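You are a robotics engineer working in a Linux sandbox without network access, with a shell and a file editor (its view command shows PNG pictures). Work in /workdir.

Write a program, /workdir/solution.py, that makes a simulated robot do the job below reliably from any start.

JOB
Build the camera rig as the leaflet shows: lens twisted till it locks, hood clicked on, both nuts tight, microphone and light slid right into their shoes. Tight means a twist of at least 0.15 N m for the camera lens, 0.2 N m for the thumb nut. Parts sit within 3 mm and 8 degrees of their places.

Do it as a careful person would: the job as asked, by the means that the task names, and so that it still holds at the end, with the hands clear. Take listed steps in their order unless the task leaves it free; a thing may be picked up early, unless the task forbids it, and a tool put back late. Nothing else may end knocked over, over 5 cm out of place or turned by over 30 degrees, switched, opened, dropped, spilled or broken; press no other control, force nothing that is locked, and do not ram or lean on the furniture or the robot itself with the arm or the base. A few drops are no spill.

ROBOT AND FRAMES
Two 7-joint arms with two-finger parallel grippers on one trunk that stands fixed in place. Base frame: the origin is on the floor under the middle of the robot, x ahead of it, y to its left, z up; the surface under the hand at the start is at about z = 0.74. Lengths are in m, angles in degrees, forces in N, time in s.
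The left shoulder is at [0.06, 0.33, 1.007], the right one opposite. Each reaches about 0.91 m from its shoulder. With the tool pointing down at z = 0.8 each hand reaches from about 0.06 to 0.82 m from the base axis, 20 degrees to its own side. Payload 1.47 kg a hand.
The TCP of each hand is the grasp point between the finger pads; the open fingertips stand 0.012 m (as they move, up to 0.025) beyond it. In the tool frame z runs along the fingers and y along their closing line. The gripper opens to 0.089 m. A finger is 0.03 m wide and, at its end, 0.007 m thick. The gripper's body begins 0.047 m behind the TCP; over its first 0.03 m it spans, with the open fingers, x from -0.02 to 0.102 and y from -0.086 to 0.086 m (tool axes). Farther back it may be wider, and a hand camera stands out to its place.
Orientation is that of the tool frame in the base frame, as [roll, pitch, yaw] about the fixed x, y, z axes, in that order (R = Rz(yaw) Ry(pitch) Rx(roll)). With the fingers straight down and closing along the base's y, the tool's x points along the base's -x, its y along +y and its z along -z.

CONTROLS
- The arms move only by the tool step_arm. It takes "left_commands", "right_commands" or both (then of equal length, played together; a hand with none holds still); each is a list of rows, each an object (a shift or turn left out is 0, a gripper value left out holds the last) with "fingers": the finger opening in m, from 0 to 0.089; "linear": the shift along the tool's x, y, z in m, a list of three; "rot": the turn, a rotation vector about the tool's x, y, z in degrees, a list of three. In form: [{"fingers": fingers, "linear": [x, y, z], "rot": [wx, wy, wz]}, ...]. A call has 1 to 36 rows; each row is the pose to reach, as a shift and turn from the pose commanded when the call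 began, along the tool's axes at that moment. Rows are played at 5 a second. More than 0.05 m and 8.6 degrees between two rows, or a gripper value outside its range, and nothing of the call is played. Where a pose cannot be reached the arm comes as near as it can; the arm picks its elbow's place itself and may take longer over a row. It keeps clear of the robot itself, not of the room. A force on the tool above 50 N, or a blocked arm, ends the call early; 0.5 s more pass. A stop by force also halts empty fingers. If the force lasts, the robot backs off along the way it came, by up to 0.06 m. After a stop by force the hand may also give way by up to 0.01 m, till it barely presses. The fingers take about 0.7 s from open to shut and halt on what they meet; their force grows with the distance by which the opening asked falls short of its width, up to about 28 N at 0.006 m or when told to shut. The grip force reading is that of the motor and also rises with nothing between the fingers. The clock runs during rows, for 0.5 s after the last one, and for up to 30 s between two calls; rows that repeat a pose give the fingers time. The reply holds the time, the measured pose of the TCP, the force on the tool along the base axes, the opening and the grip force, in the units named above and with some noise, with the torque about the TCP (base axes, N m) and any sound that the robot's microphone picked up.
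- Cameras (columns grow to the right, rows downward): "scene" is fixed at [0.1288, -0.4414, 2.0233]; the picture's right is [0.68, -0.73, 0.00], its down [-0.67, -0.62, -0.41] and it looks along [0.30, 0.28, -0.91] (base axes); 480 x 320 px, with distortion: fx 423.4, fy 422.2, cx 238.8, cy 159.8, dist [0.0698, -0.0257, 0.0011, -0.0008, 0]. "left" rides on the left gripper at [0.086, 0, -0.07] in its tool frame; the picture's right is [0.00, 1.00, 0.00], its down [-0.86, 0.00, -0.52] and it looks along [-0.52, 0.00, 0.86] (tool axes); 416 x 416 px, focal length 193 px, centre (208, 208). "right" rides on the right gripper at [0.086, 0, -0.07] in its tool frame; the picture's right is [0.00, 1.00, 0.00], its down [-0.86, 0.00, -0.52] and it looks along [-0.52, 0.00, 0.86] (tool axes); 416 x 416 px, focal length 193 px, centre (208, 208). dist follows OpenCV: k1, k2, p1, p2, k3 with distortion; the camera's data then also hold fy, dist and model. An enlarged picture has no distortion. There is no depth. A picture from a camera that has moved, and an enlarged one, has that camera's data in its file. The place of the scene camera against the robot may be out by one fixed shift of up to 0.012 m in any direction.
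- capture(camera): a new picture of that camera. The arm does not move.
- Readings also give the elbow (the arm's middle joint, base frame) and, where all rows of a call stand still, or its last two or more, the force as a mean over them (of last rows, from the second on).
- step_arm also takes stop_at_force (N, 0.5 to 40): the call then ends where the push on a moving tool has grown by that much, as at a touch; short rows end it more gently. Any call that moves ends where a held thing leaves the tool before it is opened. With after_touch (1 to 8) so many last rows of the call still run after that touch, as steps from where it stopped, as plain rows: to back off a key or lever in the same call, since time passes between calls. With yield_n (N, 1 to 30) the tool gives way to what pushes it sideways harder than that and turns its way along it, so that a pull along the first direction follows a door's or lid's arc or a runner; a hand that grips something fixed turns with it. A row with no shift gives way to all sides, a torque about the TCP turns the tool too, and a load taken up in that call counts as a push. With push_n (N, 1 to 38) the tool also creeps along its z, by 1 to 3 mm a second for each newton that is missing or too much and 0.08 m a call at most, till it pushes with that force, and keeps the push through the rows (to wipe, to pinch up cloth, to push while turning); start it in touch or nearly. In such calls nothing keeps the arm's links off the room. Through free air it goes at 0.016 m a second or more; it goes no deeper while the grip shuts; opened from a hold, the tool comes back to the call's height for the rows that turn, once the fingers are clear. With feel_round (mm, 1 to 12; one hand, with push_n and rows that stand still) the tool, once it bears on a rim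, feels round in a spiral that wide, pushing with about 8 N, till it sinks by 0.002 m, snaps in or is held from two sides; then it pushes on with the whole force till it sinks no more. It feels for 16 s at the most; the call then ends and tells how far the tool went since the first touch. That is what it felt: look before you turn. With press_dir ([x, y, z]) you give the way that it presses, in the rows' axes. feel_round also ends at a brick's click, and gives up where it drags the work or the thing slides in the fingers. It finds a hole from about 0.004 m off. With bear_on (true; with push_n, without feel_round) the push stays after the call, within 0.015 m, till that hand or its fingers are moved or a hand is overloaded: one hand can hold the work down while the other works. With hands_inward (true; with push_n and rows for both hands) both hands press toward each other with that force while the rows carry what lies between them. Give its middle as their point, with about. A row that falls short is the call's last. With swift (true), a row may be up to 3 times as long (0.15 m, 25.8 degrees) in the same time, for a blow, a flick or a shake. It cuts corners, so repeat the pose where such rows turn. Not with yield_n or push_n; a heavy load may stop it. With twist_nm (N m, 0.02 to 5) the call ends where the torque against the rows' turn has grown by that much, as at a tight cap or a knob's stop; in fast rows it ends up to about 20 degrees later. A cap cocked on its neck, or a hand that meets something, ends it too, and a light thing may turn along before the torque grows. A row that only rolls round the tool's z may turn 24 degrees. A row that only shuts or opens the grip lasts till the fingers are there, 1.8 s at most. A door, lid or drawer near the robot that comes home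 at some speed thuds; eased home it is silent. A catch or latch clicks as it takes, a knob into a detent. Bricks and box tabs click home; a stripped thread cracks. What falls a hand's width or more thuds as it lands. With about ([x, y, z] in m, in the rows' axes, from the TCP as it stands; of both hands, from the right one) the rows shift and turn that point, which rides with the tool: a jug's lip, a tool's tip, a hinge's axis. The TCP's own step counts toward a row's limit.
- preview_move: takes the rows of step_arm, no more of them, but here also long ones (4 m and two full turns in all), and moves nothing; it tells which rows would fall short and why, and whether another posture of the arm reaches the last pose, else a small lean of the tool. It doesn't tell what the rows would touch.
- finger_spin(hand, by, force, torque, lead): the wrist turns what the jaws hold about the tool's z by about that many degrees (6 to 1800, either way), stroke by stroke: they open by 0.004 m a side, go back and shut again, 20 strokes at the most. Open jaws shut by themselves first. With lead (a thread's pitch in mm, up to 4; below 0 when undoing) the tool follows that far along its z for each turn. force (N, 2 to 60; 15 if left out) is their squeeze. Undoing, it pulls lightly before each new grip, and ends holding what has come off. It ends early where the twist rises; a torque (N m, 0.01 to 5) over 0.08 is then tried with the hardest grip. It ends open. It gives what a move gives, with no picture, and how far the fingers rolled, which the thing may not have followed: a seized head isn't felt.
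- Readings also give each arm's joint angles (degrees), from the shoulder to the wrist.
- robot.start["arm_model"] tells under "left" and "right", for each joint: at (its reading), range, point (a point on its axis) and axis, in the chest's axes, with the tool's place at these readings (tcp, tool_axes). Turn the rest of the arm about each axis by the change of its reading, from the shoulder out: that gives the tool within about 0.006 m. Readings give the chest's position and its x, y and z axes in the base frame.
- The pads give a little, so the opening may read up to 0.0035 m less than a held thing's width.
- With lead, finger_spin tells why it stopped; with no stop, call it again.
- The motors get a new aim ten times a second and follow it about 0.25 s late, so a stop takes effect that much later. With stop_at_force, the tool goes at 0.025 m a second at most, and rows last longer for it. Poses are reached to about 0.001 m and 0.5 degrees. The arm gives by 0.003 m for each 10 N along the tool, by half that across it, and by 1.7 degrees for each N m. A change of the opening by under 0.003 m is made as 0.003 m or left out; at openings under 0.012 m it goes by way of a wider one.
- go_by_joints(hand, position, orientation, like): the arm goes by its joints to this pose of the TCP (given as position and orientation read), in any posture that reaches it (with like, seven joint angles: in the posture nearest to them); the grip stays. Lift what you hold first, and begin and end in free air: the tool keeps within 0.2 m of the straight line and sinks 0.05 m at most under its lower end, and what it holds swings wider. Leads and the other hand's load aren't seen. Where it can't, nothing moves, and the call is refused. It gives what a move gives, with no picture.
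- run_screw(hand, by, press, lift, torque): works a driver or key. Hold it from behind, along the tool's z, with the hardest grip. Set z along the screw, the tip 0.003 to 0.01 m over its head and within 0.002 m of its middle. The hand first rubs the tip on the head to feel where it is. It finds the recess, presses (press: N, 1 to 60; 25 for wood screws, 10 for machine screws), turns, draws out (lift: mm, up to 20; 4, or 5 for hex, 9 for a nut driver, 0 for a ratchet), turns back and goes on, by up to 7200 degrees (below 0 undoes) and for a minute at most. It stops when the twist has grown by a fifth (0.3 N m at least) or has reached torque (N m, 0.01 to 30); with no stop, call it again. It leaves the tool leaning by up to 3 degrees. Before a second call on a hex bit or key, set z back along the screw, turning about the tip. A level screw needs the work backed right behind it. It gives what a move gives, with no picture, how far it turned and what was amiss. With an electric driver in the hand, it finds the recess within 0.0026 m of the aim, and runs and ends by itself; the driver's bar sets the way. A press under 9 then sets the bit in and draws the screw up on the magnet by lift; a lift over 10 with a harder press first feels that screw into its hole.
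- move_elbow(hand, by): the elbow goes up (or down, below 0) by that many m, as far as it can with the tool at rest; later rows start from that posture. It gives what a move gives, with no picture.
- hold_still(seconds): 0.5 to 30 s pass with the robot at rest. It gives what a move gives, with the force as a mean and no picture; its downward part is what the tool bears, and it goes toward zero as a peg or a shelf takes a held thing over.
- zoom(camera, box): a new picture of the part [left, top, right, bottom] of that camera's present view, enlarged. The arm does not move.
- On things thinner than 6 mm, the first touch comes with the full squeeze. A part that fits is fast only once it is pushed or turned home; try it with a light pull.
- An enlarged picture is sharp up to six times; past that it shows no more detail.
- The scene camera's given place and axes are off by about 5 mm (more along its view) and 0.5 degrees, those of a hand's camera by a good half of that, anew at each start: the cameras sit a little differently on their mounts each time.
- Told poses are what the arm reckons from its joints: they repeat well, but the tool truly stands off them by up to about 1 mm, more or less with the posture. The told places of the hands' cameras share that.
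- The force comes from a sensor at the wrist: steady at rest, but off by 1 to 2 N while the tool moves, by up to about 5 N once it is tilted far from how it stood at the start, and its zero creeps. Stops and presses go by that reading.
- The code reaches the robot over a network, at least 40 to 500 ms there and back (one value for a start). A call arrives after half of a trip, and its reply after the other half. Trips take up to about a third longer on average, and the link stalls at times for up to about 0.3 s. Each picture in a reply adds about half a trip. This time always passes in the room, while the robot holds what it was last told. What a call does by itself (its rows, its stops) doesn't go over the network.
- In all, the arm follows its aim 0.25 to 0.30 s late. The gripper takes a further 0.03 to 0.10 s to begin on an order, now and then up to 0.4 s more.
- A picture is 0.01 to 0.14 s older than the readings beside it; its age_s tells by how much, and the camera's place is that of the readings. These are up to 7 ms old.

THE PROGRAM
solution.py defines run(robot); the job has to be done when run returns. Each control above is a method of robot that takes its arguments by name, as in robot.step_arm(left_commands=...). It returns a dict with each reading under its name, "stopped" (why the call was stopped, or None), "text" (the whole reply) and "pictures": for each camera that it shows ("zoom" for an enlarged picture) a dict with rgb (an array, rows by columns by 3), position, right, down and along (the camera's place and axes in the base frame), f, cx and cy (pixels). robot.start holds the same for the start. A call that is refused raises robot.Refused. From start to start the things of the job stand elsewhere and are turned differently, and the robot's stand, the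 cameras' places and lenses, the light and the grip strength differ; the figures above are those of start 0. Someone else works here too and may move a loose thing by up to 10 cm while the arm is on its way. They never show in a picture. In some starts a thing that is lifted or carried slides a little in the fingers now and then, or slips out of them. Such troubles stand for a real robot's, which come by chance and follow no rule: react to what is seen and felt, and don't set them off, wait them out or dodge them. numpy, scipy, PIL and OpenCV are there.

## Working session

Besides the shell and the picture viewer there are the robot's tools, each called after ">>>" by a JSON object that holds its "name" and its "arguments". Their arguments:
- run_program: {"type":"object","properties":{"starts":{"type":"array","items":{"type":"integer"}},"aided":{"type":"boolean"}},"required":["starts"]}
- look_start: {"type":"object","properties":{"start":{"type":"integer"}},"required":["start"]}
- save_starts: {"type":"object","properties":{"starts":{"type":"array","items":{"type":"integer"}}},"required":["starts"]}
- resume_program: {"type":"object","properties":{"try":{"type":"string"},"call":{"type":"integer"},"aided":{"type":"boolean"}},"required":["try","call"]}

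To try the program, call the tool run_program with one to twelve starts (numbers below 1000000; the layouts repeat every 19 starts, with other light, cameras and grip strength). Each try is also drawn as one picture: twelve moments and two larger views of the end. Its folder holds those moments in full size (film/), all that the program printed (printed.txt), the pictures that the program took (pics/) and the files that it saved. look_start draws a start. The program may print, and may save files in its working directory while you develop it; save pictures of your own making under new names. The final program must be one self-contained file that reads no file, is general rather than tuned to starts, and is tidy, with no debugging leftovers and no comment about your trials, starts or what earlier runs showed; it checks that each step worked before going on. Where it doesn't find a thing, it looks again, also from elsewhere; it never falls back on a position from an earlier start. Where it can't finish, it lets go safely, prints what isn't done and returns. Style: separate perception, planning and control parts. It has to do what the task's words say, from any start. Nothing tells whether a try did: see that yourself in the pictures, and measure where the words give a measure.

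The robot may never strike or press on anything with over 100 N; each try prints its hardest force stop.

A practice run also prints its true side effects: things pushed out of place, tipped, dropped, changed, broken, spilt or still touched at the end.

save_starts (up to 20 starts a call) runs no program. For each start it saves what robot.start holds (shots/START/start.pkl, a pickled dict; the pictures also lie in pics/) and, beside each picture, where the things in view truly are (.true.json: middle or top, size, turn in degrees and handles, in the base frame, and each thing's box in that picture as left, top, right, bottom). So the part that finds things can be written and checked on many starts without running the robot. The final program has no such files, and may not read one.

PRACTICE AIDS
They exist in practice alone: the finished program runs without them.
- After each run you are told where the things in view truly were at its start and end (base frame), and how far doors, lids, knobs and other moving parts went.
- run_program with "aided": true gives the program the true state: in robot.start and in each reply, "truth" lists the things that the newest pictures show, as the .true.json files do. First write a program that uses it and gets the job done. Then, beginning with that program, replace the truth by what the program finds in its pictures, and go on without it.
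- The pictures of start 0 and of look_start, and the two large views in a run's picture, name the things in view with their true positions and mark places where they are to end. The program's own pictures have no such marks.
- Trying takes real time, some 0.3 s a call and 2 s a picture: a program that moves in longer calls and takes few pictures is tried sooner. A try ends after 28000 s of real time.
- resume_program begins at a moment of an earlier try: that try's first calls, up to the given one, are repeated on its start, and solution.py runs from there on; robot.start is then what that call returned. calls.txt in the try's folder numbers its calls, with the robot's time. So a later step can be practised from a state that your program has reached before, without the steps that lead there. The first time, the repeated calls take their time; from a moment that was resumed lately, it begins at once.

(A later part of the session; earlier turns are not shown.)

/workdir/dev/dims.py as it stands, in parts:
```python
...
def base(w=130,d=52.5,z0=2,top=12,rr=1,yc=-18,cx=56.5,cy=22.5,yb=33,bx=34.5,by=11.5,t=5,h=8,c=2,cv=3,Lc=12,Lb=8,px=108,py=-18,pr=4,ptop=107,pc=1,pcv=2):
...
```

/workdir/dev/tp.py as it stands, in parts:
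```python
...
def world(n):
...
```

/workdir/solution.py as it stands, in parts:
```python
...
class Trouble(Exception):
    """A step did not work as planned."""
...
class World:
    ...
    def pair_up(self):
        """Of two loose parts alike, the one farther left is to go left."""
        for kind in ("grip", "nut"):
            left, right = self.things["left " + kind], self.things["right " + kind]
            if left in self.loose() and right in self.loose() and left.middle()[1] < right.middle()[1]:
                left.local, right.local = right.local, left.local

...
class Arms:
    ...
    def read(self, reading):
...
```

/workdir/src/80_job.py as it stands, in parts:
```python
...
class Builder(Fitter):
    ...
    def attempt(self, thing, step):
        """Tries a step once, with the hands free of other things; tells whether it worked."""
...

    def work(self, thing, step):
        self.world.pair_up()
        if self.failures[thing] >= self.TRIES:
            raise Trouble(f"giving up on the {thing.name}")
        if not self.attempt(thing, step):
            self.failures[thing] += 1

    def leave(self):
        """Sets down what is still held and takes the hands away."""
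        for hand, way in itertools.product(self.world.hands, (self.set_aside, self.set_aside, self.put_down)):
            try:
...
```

```bash
cd /workdir; sed -n 215,378p src/15_things.py
```

```text
                                                Pinch((0, -25, 23.3), EZ, 26, (7,), 3)],
                           1, [(EY, 95), (EY, -95), (EY, 180)]),
        "light": Kind(light_shape(), [Pinch((0, 0, 30), EX, 70, (13, 4, -6)), Pinch((0, 3.6, 46), EY, 16, (8,), 1),
                                      Pinch((-30, 0, 35), EY, 23.5, (8,), 4), Pinch((30, 0, 35), EY, 23.5, (8,), 4)],
                      1, [(EX, 90), (EX, -90), (EY, 90), (EY, -90), (EX, 180)]),
        "filter": Kind(filter_shape(), filter_pinches(), 2, [(EX, 90), (EY, 0), (EY, 90), (EY, 141), (EY, 180)],
                       0.004, filter_in_block_shape()),
    }


class Thing:
    """One part and what is known of it.

    Its seat is its place on its host, the part that takes it; entry leads from there to where it first enters
    the host. Its carrier is the hand that holds it, the host it has entered, or None if it lies loose; local
    is its pose on that carrier. It is done once its joint has been finished and checked.
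    """

    def __init__(self, name, kind, host=None, seat=None, entry=None):
        self.name, self.kind, self.host, self.seat, self.entry = name, kind, host, seat, entry
        self.carrier, self.local, self.width = None, np.eye(4), None
        self.found, self.done, self.last_seen = False, False, None

    @property
    def pose(self):
        return self.local if self.carrier is None else self.carrier.pose @ self.local

    @property
    def fitted(self):
        return isinstance(self.carrier, Thing)

    @property
    def shape(self):
        return self.kind.shape if self.carrier else self.kind.shape_at(self.local)

    @property
    def known(self):
        return self.carrier.known if self.fitted else self.found

    def lose(self):
        self.last_seen = self.middle()
        self.local, self.carrier, self.found, self.done = self.pose, None, False, False

    def take(self, hand, where):
        if not isinstance(self.carrier, Hand):
            self.last_seen = self.middle()
        self.put(where, hand)
        self.width = hand.gap

    def put(self, where, carrier=None):
        self.carrier, self.found = carrier, True
        self.local = where if carrier is None else inverse(carrier.pose) @ where

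    def propped(self):
        """Whether it lies on something other than the table or its own holder."""
        middle, up = self.middle()[2] - TABLE_Z, self.pose[2, :3]
        return not any(abs(apply(rest, self.kind.middle)[2] - middle) < 4 * MM and
                       any(angle_between((rest @ twin)[2, :3], up) < 16 for twin in self.kind.twins) for rest in self.kind.rests)

    def ground(self):
        """Keeps a loose thing from being reckoned lower than the table."""
        self.put(raised(self.pose, max(TABLE_Z - apply(self.pose, self.kind.cloud)[:, 2].min(), 0)))

    def depth(self):
        return self.carrier.depth() + 1 if self.fitted else 0

    def middle(self):
        return apply(self.pose, self.kind.middle)

    def cloud(self):
        return apply(self.pose, self.shape.cloud)

    def surroundings(self):
        return self.middle() + 1.15 * (self.cloud() - self.middle()) + 0.012 * unit(self.cloud() - self.middle())

    def goal(self):
        return self.host.pose @ self.seat

    def misfit(self):
        """How far it is from its seat: along its way in, across that, and in degrees."""
        offset, outward = inverse(self.goal()) @ self.pose, unit(self.entry)
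        gap = apply(offset, self.kind.middle) - self.kind.middle
        angle = angle_between(offset[:3, 2], EZ) if self.kind.round else min(
            difference(offset, twin)[1] for twin in self.kind.twins)
        return gap @ outward, np.linalg.norm(np.cross(gap, outward)), angle

    def has_entered(self):
        return np.all(np.less(self.misfit(), (np.linalg.norm(self.entry), 3 * MM, 8)))

    def is_home(self):
        return np.all(np.less(self.misfit(), (2 * MM, 2.5 * MM, 6)))


class Hand:
    """One arm's last readings. aim is the pose it was last told, mount the told place of its camera in the
    tool frame, flaw how the camera truly sits against that, and tint how it shows the gripper's grey."""

    def __init__(self, name):
        self.name, self.side = name, 1 if name == "left" else -1
        self.pose = self.aim = self.joints = self.gap = self.force = self.torque = self.mount = self.other = None
        self.flaw, self.tint = np.eye(4), None

    def moment(self, point, axis):
        """The torque on the hand about an axis through a point."""
        return (self.torque + np.cross(self.pose[:3, 3] - point, self.force)) @ axis


class World:
    """All that is known: hands, parts, points on other things (clutter) and points of bare table.

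    On the base, x runs along it and -y is the lens side.
    """

    def __init__(self):
        self.hands = left, right = Hand("left"), Hand("right")
        left.other, right.other = right, left
        self.clutter, self.bare = np.zeros((0, 3)), np.zeros((0, 2))
        kinds, self.things = make_kinds(), {}
        for name, host, seat, entry in [
                ("base", None, None, 0),
                ("battery", "base", shift(0, 0.0325, 0.013), 7 * EZ),
                ("camera", "base", shift(0, 0.0045, 0.046) @ turn(EX, 90), 7 * EY),
                ("lens", "camera", shift(z=0.0452), 4 * EZ),
                ("hood", "lens", shift(z=0.041), 5 * EZ),
                ("left grip", "base", shift(-0.108, -0.0175, 0.013), 90 * EZ),
                ("right grip", "base", shift(0.108, -0.0175, 0.013), 90 * EZ),
                ("bar", "base", shift(0, -0.0175, 0.087), 18 * EZ),
                ("left nut", "base", shift(-0.108, -0.0175, 0.096), 9 * EZ),
                ("right nut", "base", shift(0.108, -0.0175, 0.096), 9 * EZ),
                ("microphone", "bar", shift(-0.048, 0.0071, 0.009), -17 * EY),
                ("light", "bar", shift(0.048, 0.0107, 0.009), -17 * EY),
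                ("filter", "light", shift(0, -0.0065, 0.017), 30 * EZ)]:
            self.things[name] = Thing(name, kinds[name.split()[-1]], self.things.get(host), seat, entry * MM)
        self.base = self.things["base"]

    def known(self):
        return [thing for thing in self.things.values() if thing.known]

    def lost(self):
        return [thing for thing in self.things.values() if not thing.known and not thing.fitted]

    def loose(self):
        return [thing for thing in self.known() if thing.carrier is None]

    def movable(self):
        """The parts that a knock could shift: loose ones, and fitted ones that nothing holds fast."""
        held_by = {"lens": "lens", "hood": "hood", "camera": "bar", "grip": "bar", "bar": "left nut", "nut": "bar"}
        fast = [t for t in self.known() for name, holder in held_by.items() if t.name.endswith(name) and self.things[holder].done]
        return [t for t in self.known() if t.host and (t.carrier is None or t.done and t not in fast)]

    def riders(self, host):
        """All that is fitted to a thing, or to that again."""
        direct = [thing for thing in self.things.values() if thing.carrier is host]
        return direct + [rider for thing in direct for rider in self.riders(thing)]

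    def load(self, hand):
        return next((thing for thing in self.things.values() if thing.carrier is hand), None)

    def pair_up(self):
        """Of two loose parts alike, the one farther left is to go left."""
        for kind in ("grip", "nut"):
            left, right = self.things["left " + kind], self.things["right " + kind]
            if left in self.loose() and right in self.loose() and left.middle()[1] < right.middle()[1]:
                left.local, right.local = right.local, left.local
```

```bash
cd /workdir; cat src/45_plan.py
```

```text
# ======================================================================================
# Planning: clearances, grasps and ways
# ======================================================================================

GATE_Z = 1.0
WIDEST = 0.088
DOWN = pose(np.diag([-1.0, 1.0, -1.0]))


@functools.cache
def gripper_arrays(gap):
    spans = np.array([box[:3] for box in gripper_boxes(gap)]) * MM
    return spans.mean(2), np.ptp(spans, axis=2) / 2, np.array([box[3] for box in gripper_boxes(gap)]) * MM


def clearance(tool, gap, points, table=True):
    """How far the gripper keeps from the points and the table beyond its margins, up to 0.02."""
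    middle, half, margin = gripper_arrays(round(gap, 3))
    p = (points - tool[:3, 3]) @ tool[:3, :3]
    p[:, 1] = np.abs(p[:, 1])
    p = p[(np.abs(p[:, 0] - 0.025) < 0.11) & (p[:, 1] < 0.12) & (np.abs(p[:, 2] + 0.135) < 0.185)]
    least = 0.02
    if len(p):
        least = (np.linalg.norm(np.maximum(np.abs(p[:, None] - middle) - half, 0), axis=2) - margin).min()
    if table:
        up = tool[2, :3] * (1, -np.sign(tool[2, 1]), 1)
        least = min(least, (tool[2, 3] + middle @ up - half @ np.abs(up) - 1.5 * margin - TABLE_Z).min())
    return min(least, 0.02)


def gripper_cloud(tool, gap):
    """Points along the edges and over the faces of a gripper, with its margins."""
    middle, half, margin = gripper_arrays(round(gap, 3))
    points = []
    for m, h in zip(middle, half + margin[:, None]):
        grid = np.stack(np.meshgrid(*[np.linspace(-1, 1, int(a / 0.007) + 2) for a in h]), -1).reshape(-1, 3)
        points.append(m + h * grid[np.abs(grid).max(1) == 1])
    points = np.vstack(points)
    return apply(tool, np.vstack([points, points * (1, -1, 1)]))


def in_between(poses, stride=0.02, sweep=20):
    """The poses with more between them."""
    result = [poses[0]]
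    for a, b in zip(poses, poses[1:]):
        n = int(max(np.array(difference(a, b)) / (stride, sweep))) + 1
        result += [blend(a, b, (k + 1) / n) for k in range(n)]
    return result


class Grasp:
    """A way to hold a thing: the tool's pose in the thing's frame, the width between the pads, a cost."""

    def __init__(self, tool, width, cost=0.0):
        self.tool, self.width, self.cost = tool, width, cost

    def opening(self, room):
        return min(self.width + room, WIDEST)


@functools.cache
def grasps_of(kind, pinches=None):
    """The grasps that the pinches allow without the gripper touching the thing elsewhere."""
    found = []
    for pinch in pinches or kind.pinches:
        first = -EY if pinch.axis[2] else -EZ
        for angle, flip, lean, (rank, depth) in itertools.product(
                [a for a in pinch.angles if a >= 0 or not kind.round], SIDES, pinch.leans, enumerate(pinch.depths)):
            tool = (shift(*pinch.middle) @ turn(EX, lean) @ frame(flip * pinch.axis, turn(pinch.axis, angle)[:3, :3] @ first)
                    @ shift(z=depth - finger_tip(pinch.width)))
            if clearance(tool, min(pinch.width + 0.008, WIDEST), kind.cloud, False) > 0:
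                found.append(Grasp(tool, pinch.width, pinch.cost + 0.5 * rank + abs(lean) / 8))
    return found


class Reach:
    """A checked way for a hand: poses from a gate in free air inward, and the posture at the gate."""

    def __init__(self, hand, poses, joints, gap):
        self.hand, self.poses, self.joints, self.gap = hand, poses, joints, gap
        self.grasp, self.twin = None, np.eye(4)


class Site:
    """Where a thing is to go.

    way lists its poses there, from outside in, as moves in its seat's frame. slants is the span of angles
    that the tool may make with the seat's z.
    """

    def __init__(self, seat, way, exact=False, slants=(0, 180)):
        self.seat, self.way, self.exact, self.slants = seat, way, exact, slants

    def tools(self, grasp, twin):
        return [self.seat @ move @ twin @ grasp.tool for move in self.way]


def table_site(where, lean=np.eye(4)):
    up = inverse(where)[:3, 2]
    return Site(where, [shift(*up * height) @ lean for height in (0.04, 0.015, 0)])


def rig_site(thing):
    """A part's place on the rig, with the way in."""
    def along(axis, *distances):
        return [shift(*axis * d * MM) for d in distances]

    shoe = [shift(0, -0.0235, 0.03), shift(0, -0.0235, 0.005), shift(0, -0.0235, 0), np.eye(4)]
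    ways = {"battery": along(EZ, 45, 13, 0), "camera": along(EY, 45, 13, 0),
            "lens": along(EZ, 28, 9, 0) + [turn(EZ, -40)], "hood": along(EZ, 28, 10, 0),
            "grip": along(EZ, 125, 99, 0), "bar": along(EZ, 50, 25, 0), "nut": along(EZ, 50, 36, 0),
            "microphone": shoe, "light": shoe, "filter": [shift(0, -0.003, 0.07), shift(0, -0.003, 0.047), np.eye(4)]}
    kind = thing.name.split()[-1]
    return Site(thing.goal(), ways[kind], True, {"nut": (0, 8), "hood": (20, 52)}.get(kind, (0, 180)))


class Planner:
    """Finds grasps, ways and viewpoints that the arms can reach and that keep clear of all that is known."""

    PICK_ROOMS, RELEASE_ROOM = (0.018, 0.01), 0.009

    def __init__(self, world, start):
        self.world = world
        self.kin = {hand: Kinematics(start, hand.name) for hand in world.hands}
        self.homes, self.shunned, self.reserved = {}, [], np.zeros((0, 3))
        for hand in world.hands:
            home = shift(0.33, 0.42 * hand.side, 1.1) @ turn(EZ, 180) @ DOWN
            self.homes[hand] = Reach(hand, [home], self.kin[hand].best(home)[0], WIDEST)

    def obstacles(self, without=None):
        standing = [t for t in self.world.known() if t is not without and not isinstance(t.carrier, Hand)]
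        return np.vstack([self.world.clutter] + [t.cloud() for t in standing])

    def links(self, hand, joints):
        """Points along the middle of an arm, from the shoulder to the wrist."""
        tool, places = self.kin[hand].forward(joints)
        places = np.vstack([places, apply(tool, (0, 0, -0.22))])
        return np.vstack([np.linspace(a, b, 6) for a, b in zip(places, places[1:])])

    def separation(self, hand, joints, gap, other_joints, other_gap):
        """How far the two arms keep from each other in these postures, beyond their margins."""
        tools = self.kin[hand].forward(joints)[0], self.kin[hand.other].forward(other_joints)[0]
        links = self.links(hand, joints), self.links(hand.other, other_joints)
        least = cKDTree(links[0]).query(links[1])[0].min() - 0.15
        if np.linalg.norm(tools[0][:3, 3] - tools[1][:3, 3]) > 0.5:
            return least
        clouds = gripper_cloud(tools[0], gap), gripper_cloud(tools[1], other_gap)
        return min(least, clearance(tools[0], gap, clouds[1], False),
                   *(cKDTree(links[k]).query(clouds[1 - k][::4])[0].min() - 0.075 for k in (0, 1)))

    def ease(self, hand, tool):
        return self.kin[hand].best(tool)[1]

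    def postures(self, hand, poses, last=None):
        """Postures along poses that end in the easiest one; None where the arm can't follow."""
        chain = [self.kin[hand].best(poses[-1], last, 3)[0]]
        for tool in in_between(poses, 0.05)[-2::-1]:
            if chain[0] is None:
                break
            joints = self.kin[hand].best(tool, chain[0], 40)[0]
            chain.insert(0, joints if joints is not None and Kinematics.leap(joints, chain[0]) < 45 else None)
        return None if chain[0] is None else chain

    def gate(self, hand, tool):
        """A pose in free air over a pose, drawn toward the shoulder where that is far."""
        inward = unit((self.kin[hand].shoulder - tool[:3, 3]) * (1, 1, 0))
        gates = [moved(tool, pull * inward + max(GATE_Z - tool[2, 3], 0) * EZ) for pull in np.arange(0, 0.2, 0.04)]
        return min(enumerate(gates), key=lambda g: self.ease(hand, g[1]) + 0.7 * g[0])[1]

    def eased(self, hand):
        """A hand's pose a little higher, and turned so that its joints come back from their ends."""
        kin = self.kin[hand]
        tool = kin.forward(np.clip(hand.joints, *(kin.limits + (25, -25)).T))[0]
        return pose(tool[:3, :3], hand.pose[:3, 3] + 0.02 * EZ)

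    def reach(self, hand, poses, gap, points):
        """Checks a way inward from the gate over its first pose."""
        poses = [self.gate(hand, poses[0])] + list(poses)
        if any(clearance(tool, gap, points) < 0 for tool in in_between(poses)):
            return None
        chain = self.postures(hand, poses)
        return chain and Reach(hand, poses, chain[0], gap)

    def swing_is_free(self, hand, start, end):
        """Whether an arm, with its load, can go between two postures by its joints.

        A margin that is not kept where the arm stands now need only not shrink.
        """
        points, load = self.obstacles(), self.world.load(hand)
        tree = cKDTree(points)

        def room(joints):
            tool = self.kin[hand].forward(joints)[0]
            return np.array([clearance(tool, hand.gap, points) - 0.012, tree.query(self.links(hand, joints))[0].min() - 0.09,
                             self.separation(hand, joints, hand.gap, hand.other.joints, hand.other.gap),
                             tree.query(apply(tool @ load.local, load.kind.cloud[::7]))[0].min() - 0.025 if load else 1])

        least = np.minimum(room(hand.joints) - 0.001, 0)
        return all((room(joints) >= least).all() for joints in np.linspace(start, end, int(np.abs(end - start).max() / 10) + 3)[1:-1])

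    def routes(self, reach):
        """Free ways by the joints to a reach's gate, the shortest first, each as a list of (pose, posture)."""
        hand, kin = reach.hand, self.kin[reach.hand]
        home, middle = self.homes[hand], (hand.joints + reach.joints) / 2
        halfway = kin.forward(middle)[0]
        stops = [(moved(halfway, (0.45 - halfway[0, 3], 0, 1.1 - halfway[2, 3])), middle), (home.poses[0], middle),
                 (moved(home.poses[0], (0.1, -0.2 * hand.side, 0.05)), middle)]
        escapes = [(moved(hand.pose, (dx, dy * hand.side, dz)), hand.joints)
                   for dy, dz, dx in itertools.product((0.15, 0), (0, 0.14), (0, -0.08, 0.1))]
        for stages in [[]] + [[stop] for stop in stops + escapes] + [[e, (home.poses[0], home.joints)] for e in escapes]:
            route = [(tool, kin.best(tool, near, 3)[0]) for tool, near in stages] + [(reach.poses[0], reach.joints)]
            postures = [hand.joints] + [joints for _, joints in route]
            if all(b is not None and self.swing_is_free(hand, a, b) for a, b in zip(postures, postures[1:])):
                yield route

    def load_room(self, thing, where, tree):
        """How far a thing at a pose keeps from the table and from the points of a tree."""
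        cloud = apply(where, thing.kind.cloud[::4])
        return min(tree.query(cloud, distance_upper_bound=0.05)[0].min(), cloud[:, 2].min() - TABLE_Z + 0.005)

    def low_ways(self, hand, target):
        """Straight ways that take a laden hand to a pose just over the things, turning it one way or the other."""
        load, points, start = self.world.load(hand), self.obstacles(), hand.aim
        tree = cKDTree(points)

        def is_free(tool):
            from_ends = min(np.linalg.norm((tool - end)[:2, 3]) for end in (start, target))
            return (self.load_room(load, tool @ load.local, tree) > min(0.006 + 0.6 * from_ends, 0.025)
                    and clearance(tool, hand.gap, points) > min(0.4 * from_ends - 0.001, 0.012))

        for detour in (0, 180) if difference(start, target)[1] > 100 else (0,):
            for lifts in sorted(itertools.product(np.arange(0, 0.15, 0.02), repeat=2), key=sum):
                a, b = raised(start, lifts[0]), raised(target, lifts[1])
                middle = blend(a, b, 0.5)
                way = [a, turn_about(middle[:3, 3], EZ, detour) @ middle, b, target]
                if all(map(is_free, in_between(way, 0.012, 6)[1:])):
                    yield way
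                    break

    # ---- taking and placing

    def rate(self, hand, tools, gap, points):
        """The cost of standing at some poses: awkward postures, little room, a tilted tool, failures there."""
        if max(tool[2, 2] for tool in tools) > -0.05:
            return np.inf
        room = 0.02
        for tool in tools:
            room = min(room, clearance(tool, gap, points))
            if room < 0:
                return np.inf
        failures = sum(h is hand and np.all(np.less(difference(bad, tool), (0.02, 20)))
                       for h, bad in self.shunned for tool in (tools[0], tools[-1]))
        return (max(self.ease(hand, tool) for tool in tools) + max(1 - room / 0.006, 0)
                + 1.5 * (1 + tools[-1][2, 2]) + failures)

    def pick_costs(self, thing, where, hand, grasp, points):
        """The ways to take a thing with a grasp, as (cost, tool pose, opening), the best first."""
        options = []
        for tool in np.array(thing.kind.alike(where)) @ grasp.tool:
            shuts_over_table = clearance(tool, grasp.width, points[:0]) > -0.0025
            for rank, room in enumerate(self.PICK_ROOMS if shuts_over_table else ()):
                cost = self.rate(hand, [tool], grasp.opening(room), points) + rank
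                if cost < np.inf:
                    options.append((cost + grasp.cost, tool, grasp.opening(room)))
                    break
        return sorted(options, key=lambda o: o[0])

    def pick_reach(self, hand, grasp, options, points, onward):
        """A way to one of the picks; those are liked from which the hand turns little to its onward pose."""
        for _, tool, gap in sorted(options, key=lambda o: o[0] + difference(o[1], onward)[1] / 90)[:4]:
            reach = self.reach(hand, [tool @ shift(z=-0.085), tool], gap, points)
            if reach and self.reach(hand, [raised(tool, 0.09), raised(tool, 0.002)], grasp.opening(0.003), points):
                reach.grasp = grasp
                return reach
        return None

    def still_fits(self, reach, tool):
        """Whether a planned pick can be shifted to the pose that a closer look calls for."""
        distance, angle = difference(reach.poses[-1], tool)
        return (distance < 0.02 and angle < 20 and self.ease(reach.hand, tool) < np.inf
                and min(clearance(tool @ shift(z=-back), reach.gap, self.obstacles()) for back in (0, 0.02)) > -0.002)

    def place_costs(self, thing, site, hand, grasp, points):
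        """The ways to bring a thing to a site with a grasp, as (cost, twin), the best first."""
        options = []
        for twin in thing.kind.twins:
            tools = site.tools(grasp, twin)
            if site.slants[0] <= angle_between(tools[-1][:3, 2], -site.seat[:3, 2]) <= site.slants[1]:
                options.append((self.rate(hand, tools[:0:-1], grasp.opening(self.RELEASE_ROOM), points), twin))
        return sorted((o for o in options if o[0] < np.inf), key=lambda o: o[0])

    def place_reach(self, site, hand, grasp, options, points, coming=None):
< truncated lines 295-372 >
...eeting and not picks:
                return pick, meeting, place
            if meeting or not place:
                barred.add((giver, given) if meeting else (taken, taker))
        return None

    def transfer(self, thing, site, where=None):
        """How to bring a thing to a site: a pick, a meeting and a placing; the first two may be None."""
        holds = self.holds(thing, where)
        return self.direct(thing, holds, site) or self.relayed(thing, holds, site)

    def regrasp(self, thing):
        """A way to take a part that has entered its host, with a grasp that can finish the joint."""
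        points = self.obstacles(thing)
        options = [(cost + grasp.cost, hand, grasp, twin) for hand in self.world.hands for grasp in grasps_of(thing.kind)
                   for cost, twin in self.place_costs(thing, rig_site(thing), hand, grasp, points)]
        for _, hand, grasp, twin in sorted(options, key=lambda o: o[0])[:20]:
            tool = thing.pose @ twin @ grasp.tool
            reach = self.reach(hand, [tool @ shift(z=-0.085), tool], grasp.opening(self.RELEASE_ROOM), points)
            if reach:
                reach.grasp, reach.twin = grasp, twin
                return reach
        return None

    # ---- making room

    def blockers(self, thing, site):
        """The loose parts that keep a thing from being brought to a site; the way that they bar is reserved."""
        others = [t for t in self.world.loose() if t.host and t is not thing and not t.kind.holder]
        for other in others:
            other.found = False
        pick, meeting, place = self.transfer(thing, site) or (None, None, None)
        for other in others:
            other.found = True
        tools = [(tool, reach.gap) for reach in (pick, *(meeting or ()), place) if reach for tool in in_between(reach.poses)]
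        self.reserved = np.vstack([self.reserved] + [gripper_cloud(*tool)[::9] for tool in tools])
        return [other for other in others if any(clearance(*tool, other.cloud(), False) < 0.002 for tool in tools)]

    def base_site(self):
        """Where the base should stand, lens side toward the robot and both posts in easy reach; None if it does."""
        base, nuts = self.world.base, [self.world.things[side + " nut"] for side in ("left", "right")]
        facing = base.pose if base.pose[0, 1] > 0 else base.pose @ turn(EZ, 180)
        taken = cKDTree(self.obstacles(base))
        for step in sorted(itertools.product(np.arange(0, -0.09, -0.01), np.arange(-8, 9) * 0.01), key=np.linalg.norm):
            where = moved(facing, (*step, 0))
            if (not any(step) or self.load_room(base, where, taken) > 0.005) and all(
                    any(self.ease(hand, raised(where @ nut.seat @ twin @ DOWN, 0.11)) < 0.5
                        for hand in self.world.hands for twin in nut.kind.twins) for nut in nuts):
                facing = where
                break
        return None if np.allclose(facing, base.pose) else table_site(facing)

    def front_zone(self, length=0.135):
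        """Points in front of the base where the lens and the hood need room."""
        grid = np.mgrid[-0.045:0.046:0.01, -length:-0.05:0.01].reshape(2, -1).T
        return apply(self.world.base.pose, np.column_stack([grid, 0 * grid[:, 0]]))

    def in_the_way(self):
        """The loose parts that stand where the lens and the hood need room."""
        zone = cKDTree(self.front_zone()[:, :2])
        return [thing for thing in self.world.loose()
                if thing.name not in ("base", "lens") and zone.query(thing.cloud()[:, :2])[0].min() < 0.006]

    def hemmed_in(self):
        """The loose parts that could not be taken to their places once the parts before them are on the rig."""
        parts = {thing: thing.local for thing in self.world.loose() if thing.host}
        hemmed = []
        for thing in parts:
            if not (thing.kind.holder or self.transfer(thing, rig_site(thing)) or self.stopover(thing, rig_site(thing))):
                hemmed.append(thing)
            thing.put(thing.goal(), thing.host)
        for thing, where in parts.items():
            thing.put(where)
        return hemmed

    def spots(self, thing):
        """Free places on the table to stand a thing, the handiest first; failing those, where it was taken."""
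        base, bare = self.world.base, self.world.bare
        reserved = self.reserved[self.reserved[:, 2] < TABLE_Z + np.ptp(thing.kind.cloud[:, 2]) + 0.01]
        taken = cKDTree(np.vstack([self.obstacles(thing), self.front_zone(), reserved])[:, :2])
        radius = np.linalg.norm((thing.kind.cloud - thing.kind.middle)[:, :2], axis=1).max()
        places = bare[::11]
        places = places[places[:, 0] < base.pose[0, 3] + 0.05]
        room = np.minimum(taken.query(places)[0] - radius, 0.05)
        rim = radius * np.array([(np.cos(a), np.sin(a)) for a in np.linspace(0, 2 * np.pi, 8, endpoint=False)])
        good = (room > 0.012) & (cKDTree(bare).query(places[:, None] + rim)[0].max(1) < 0.003)
        if thing.carrier is None and thing.pose[2, 2] > 0.9:
            good &= np.linalg.norm(places - thing.middle()[:2], axis=1) > 0.04
        costs = np.linalg.norm(places - (0.45, base.pose[1, 3] / 2), axis=1) - 6 * room
        if not self.world.things["hood"].done:
            costs += 0.3 * (cKDTree(self.front_zone(0.3)[:, :2]).query(places)[0] < radius + 0.02)
        chosen = []
        for place in places[good][np.argsort(costs[good])]:
            if all(np.linalg.norm(place - c) > 0.05 for c in chosen):
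                chosen.append(place)
        return chosen[:8] if chosen or not thing.carrier else [thing.last_seen[:2]]

    def stopover(self, thing, onward=None):
        """A site on the table for a thing and the plan to get it there; from there it can go onward.

        With no onward site and no proper way to stand it, it is let go on the table in the attitude that it has.
        """
        holds, kind, spots = self.holds(thing), thing.kind, self.spots(thing)
        choices = list(itertools.product(((self.direct, 32), (self.relayed, 8)), kind.stands(thing.pose)))
        as_it_is = (self.direct, 32), (kind.lying(pose(thing.pose[:3, :3])), np.eye(4))
        for (way, count), (rest, lean) in choices + ([] if onward else [as_it_is]):
            yaws = [0] if kind.round and abs((rest @ lean)[2, 2]) > 0.99 else [-90, 90, 0, 180]
            sites = [table_site(flat_pose(*spot, yaw) @ shift(*-apply(rest, kind.middle)[:2]) @ rest, lean)
                     for spot in spots for yaw in yaws]
            plans = ((site, plan) for site in sites[:count] if (plan := way(thing, holds, site)))
            for site, plan in itertools.islice(plans, 12):
                if not onward or self.transfer(thing, onward, site.seat):
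                    return site, plan
        return None

    def draws(self, thing):
        """Level steps that take a thing away from the others without running into any, the roomiest first."""
        cloud, taken, bare = thing.cloud() + 0.004 * EZ, cKDTree(self.obstacles(thing)), cKDTree(self.world.bare)
        options = []
        for heading, length in itertools.product(range(0, 360, 30), (0.03, 0.06)):
            step = length * turn(EZ, heading)[:3, 0]
            rooms = np.array([np.minimum(taken.query(cloud + s * step)[0], 0.1) for s in np.linspace(0, 1, 13)])
            touching = np.sum(rooms < 0.003, axis=1)
            if (touching.max() < 1.3 * touching[0] + 3 and rooms[-1].mean() > rooms[0].mean()
                    and bare.query((cloud + step)[:, :2])[0].max() < 0.005):
                options.append((rooms[-1].min() + rooms[-1].mean(), step))
        return [step for _, step in sorted(options, key=lambda o: -o[0])]

    def dragging(self, thing):
        """A reach for shut fingers onto the top of a thing, and a step by which they can draw it into the open."""
        cloud, points, middle = thing.cloud(), self.obstacles(thing), thing.middle()
        points = points[np.linalg.norm(points - middle, axis=1) < 0.35]
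        tops = [p for p in cloud if p[2] > cloud[np.linalg.norm((cloud - p)[:, :2], axis=1) < 0.012, 2].max() - MM]
        tops = np.array(sorted(tops, key=lambda p: np.linalg.norm((p - middle)[:2])))
        options = []
        for top in tops[np.unique(np.round((tops - tops[0])[:, :2] / 0.02), axis=0, return_index=True)[1]]:
            for heading, tilt, roll in itertools.product(range(0, 360, 30), (10, 30, 50), range(0, 360, 90)):
                tool = turn(EZ, heading) @ turn(EY, tilt) @ turn(EZ, roll) @ DOWN
                corner = (*-np.sign(tool[2, :2].round(2)) * (0.012, 0.005), finger_tip(0))
                tool = moved(tool, top + 0.004 * EZ - apply(tool, corner))
                for hand in self.world.hands if clearance(tool, 0, cloud, False) > 0 else ():
                    options.append((self.rate(hand, [tool], 0, points) + 30 * np.linalg.norm((top - middle)[:2]), hand, tool))
        options = sorted((o for o in options if o[0] < np.inf), key=lambda o: o[0])[:40]
        for step, (_, hand, tool) in itertools.product(self.draws(thing), options):
            if self.reach(hand, [moved(tool, step) @ shift(z=-0.06), moved(tool, step), tool], 0, points):
                if reach := self.reach(hand, [tool @ shift(z=-0.085), tool], 0, np.vstack([points, cloud])):
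                    return reach, step
        return None

    # ---- looking and steadying

    def stations(self, hand, near=None):
        """Viewpoints over a hand's half of the table, or round a point."""
        if near is None:
            rows = ((0.42, 22), (0.57, 22), (0.72, 26))
            places = [(x, y, tilt) for k, y in enumerate((0.17, -0.02) if hand.side > 0 else (-0.40, -0.21))
                      for x, tilt in rows[::1 - 2 * k]]
        else:
            places = [(min(near[0] + dx, 0.74), near[1] + dy, 26) for dx, dy in
                      ((-0.13, 0.11), (0.05, 0.11), (-0.04, 0), (0.05, -0.11), (-0.13, -0.11))
                      if self.world.load(hand.other) or (near[1] + dy > -0.05) == (hand.side > 0)]
        for x, y, tilt in places:
            tool = turn(EY, -tilt) @ turn(EZ, 180) @ DOWN
            tool = moved(tool, (max(x, 0.36), y, 1.1) - apply(tool, hand.mount[:3, 3]))
            joints = self.kin[hand].best(tool, hand.joints, 0.3)[0]
            if joints is not None:
                yield Reach(hand, [tool], joints, WIDEST)

    def calibration_tour(self, hand):
        """Viewpoints over the base with the hand turned and tilted in different ways."""
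        point = apply(self.world.base.pose, (0, 0, 0.02))
        outward = unit((point - self.kin[hand].shoulder) * (1, 1, 0))
        heading = np.degrees(np.arctan2(outward[1], outward[0]))
        for yaw, tilt in ((180, 42), (100, 25), (20, 15), (-20, 0), (-100, 25)):
            for more in (0, 10, 20):
                tool = turn(np.cross(outward, EZ), tilt + more) @ turn(EZ, heading + yaw * hand.side) @ DOWN
                camera = tool @ hand.mount
                distance = (GATE_Z - 0.005 + camera[2, 3] - point[2]) / -camera[2, 2]
                tool = moved(tool, point - apply(camera @ turn(EX, 10), (0, 0, distance)))
                tool = raised(tool, GATE_Z - tool[2, 3])
                joints = self.kin[hand].best(tool, hand.joints, 0.3)[0]
                if joints is not None and tool[0, 3] < point[0] + 0.1:
                    yield Reach(hand, [tool], joints, WIDEST)
                    break

    def insight(self, thing, tool, eye):
        """How much a view from an eye tells of a held thing's sliding and swinging, as a matrix."""
        at = tool @ thing.local
        points, across = thing.shape.outline(apply(inverse(at), eye))
        points, across = apply(thing.local, points), across @ thing.local[:3, :3].T
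        covers = [(t.shape, t.pose) for t in self.world.known() if t.fitted]
        for shape, where in covers + [(gripper_shape(round(thing.carrier.gap, 3)), tool)]:
            shown = ~shape.hides(apply(inverse(where) @ tool, points), apply(inverse(where), eye), MM)
            points, across = points[shown], across[shown]
        slopes = np.column_stack([across[:, ::2], np.cross(points, across)[:, 1] / 0.03])
        return slopes.T @ slopes

    def keeps_apart(self, reach, busy):
        """Whether a reach keeps clear of the other arm, where that is and at its busy poses."""
        hand, other = reach.hand, reach.hand.other
        working = [self.kin[other].best(tool, other.joints, 40)[0] for tool in busy]
        return all(self.separation(hand, joints, reach.gap, others, other.gap) > 0
                   for joints in self.postures(hand, reach.poses)[::-2] for others in [other.joints] + working if others is not None)

    def lookout(self, hand, thing, busy):
        """A viewpoint that adds most to what the other hand's camera sees of its load, at its first busy pose."""
        target, points, options = apply(busy[0] @ thing.local, thing.kind.middle), self.obstacles(), []
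        own = self.insight(thing, busy[0], (busy[0] @ hand.other.mount)[:3, 3]) + np.eye(3)
        for heading, dip in itertools.product(range(0, 360, 30), (25, 45)):
            way = (turn(EZ, heading) @ turn(EY, dip))[:3, 0]
            if way[0] > -0.5 and way[1] * hand.side < 0.5:
                gain = np.log(np.linalg.det(own + self.insight(thing, busy[0], target - 0.3 * way)))
                for roll, distance in itertools.product(range(0, 360, 45), (0.27, 0.35)):
                    camera = frame(-EZ, way, target - distance * way) @ turn(EZ, roll) @ turn(EX, -20)
                    tool = camera @ inverse(hand.mount)
                    if tool[2, 2] < -0.2:
                        options.append((0.6 * self.ease(hand, tool) - gain + 5 * distance, tool))
        for cost, tool in sorted(options, key=lambda o: o[0])[:40]:
            reach = cost < np.inf and clearance(tool, WIDEST, points) > 0.019 and self.reach(hand, [tool], WIDEST, points)
            if reach and self.keeps_apart(reach, busy) and next(self.routes(reach), None):
                return reach
        return None

    def steadying(self, hand, thing, pinches, busy):
        """A grasp that holds a fitted thing still and keeps clear of the other hand at its busy poses."""
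        points, other = self.obstacles(), hand.other
        points = np.vstack([points] + [gripper_cloud(tool, other.gap + self.RELEASE_ROOM) for tool in busy])
        options = [(self.rate(hand, [thing.pose @ g.tool], g.opening(0.012), points) + g.cost, g)
                   for g in grasps_of(thing.kind, pinches)]
        for cost, grasp in sorted(options, key=lambda o: o[0])[:20]:
            tool, gap = thing.pose @ grasp.tool, grasp.opening(0.012)
            reach = cost < np.inf and self.reach(hand, [tool @ shift(z=-0.085), tool], gap, points)
            if reach and self.keeps_apart(reach, busy):
                reach.grasp = grasp
                return reach
        return None
```

```bash
cd /workdir; cat > /tmp/p.py <<'EOF'
import re
p='/workdir/src/80_job.py'
s=open(p).read()
a='''    def work(self, thing, step):
        self.world.pair_up()
        if self.failures[thing] >= self.TRIES:
            raise Trouble(f"giving up on the {thing.name}")
        if not self.attempt(thing, step):
            self.failures[thing] += 1
'''
b='''    def work(self, thing, step):
        """Tries a step. A lost thing is only looked for, as the search may show that an earlier step came undone."""
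        self.world.pair_up()
        if self.failures[thing] >= self.TRIES:
            raise Trouble(f"giving up on the {thing.name}")
        done = [part for part, _ in self.leaflet if part.done]
        if not self.attempt(thing, step if thing.known and self.world.base.known else self.find):
            self.failures[thing] += 1
        self.failures.update(part for part in done if not part.done)
'''
assert a in s
open(p,'w').write(s.replace(a,b))
EOF
python3 /tmp/p.py; python3 build.py; cat build.py; wc solution.py; python3 -c "import ast;ast.parse(open('solution.py').read())"; grep -n "truth\|open(\|pickle\|TODO\|debug" solution.py; awk '{ if (length($0)>130) c++ } END {print c}' solution.py; cp solution.py dev/solution_059.py; rm -rf dev/src_059; cp -r src dev/src_059
```

```text
import sys,glob
def build(extra=None,out='solution.py',upto='99'):
    s=''.join(open(f).read() for f in sorted(glob.glob('/workdir/src/*.py')) if f.split('/')[-1][:2]<=upto)
    for e in extra or []: s+='\n'+open(e).read()
    open('/workdir/'+out,'w').write(s.rstrip()+'\n')
if __name__=='__main__':
    build(sys.argv[1:])
    build(out='lib.py')
  2865  17020 145459 solution.py
2
```

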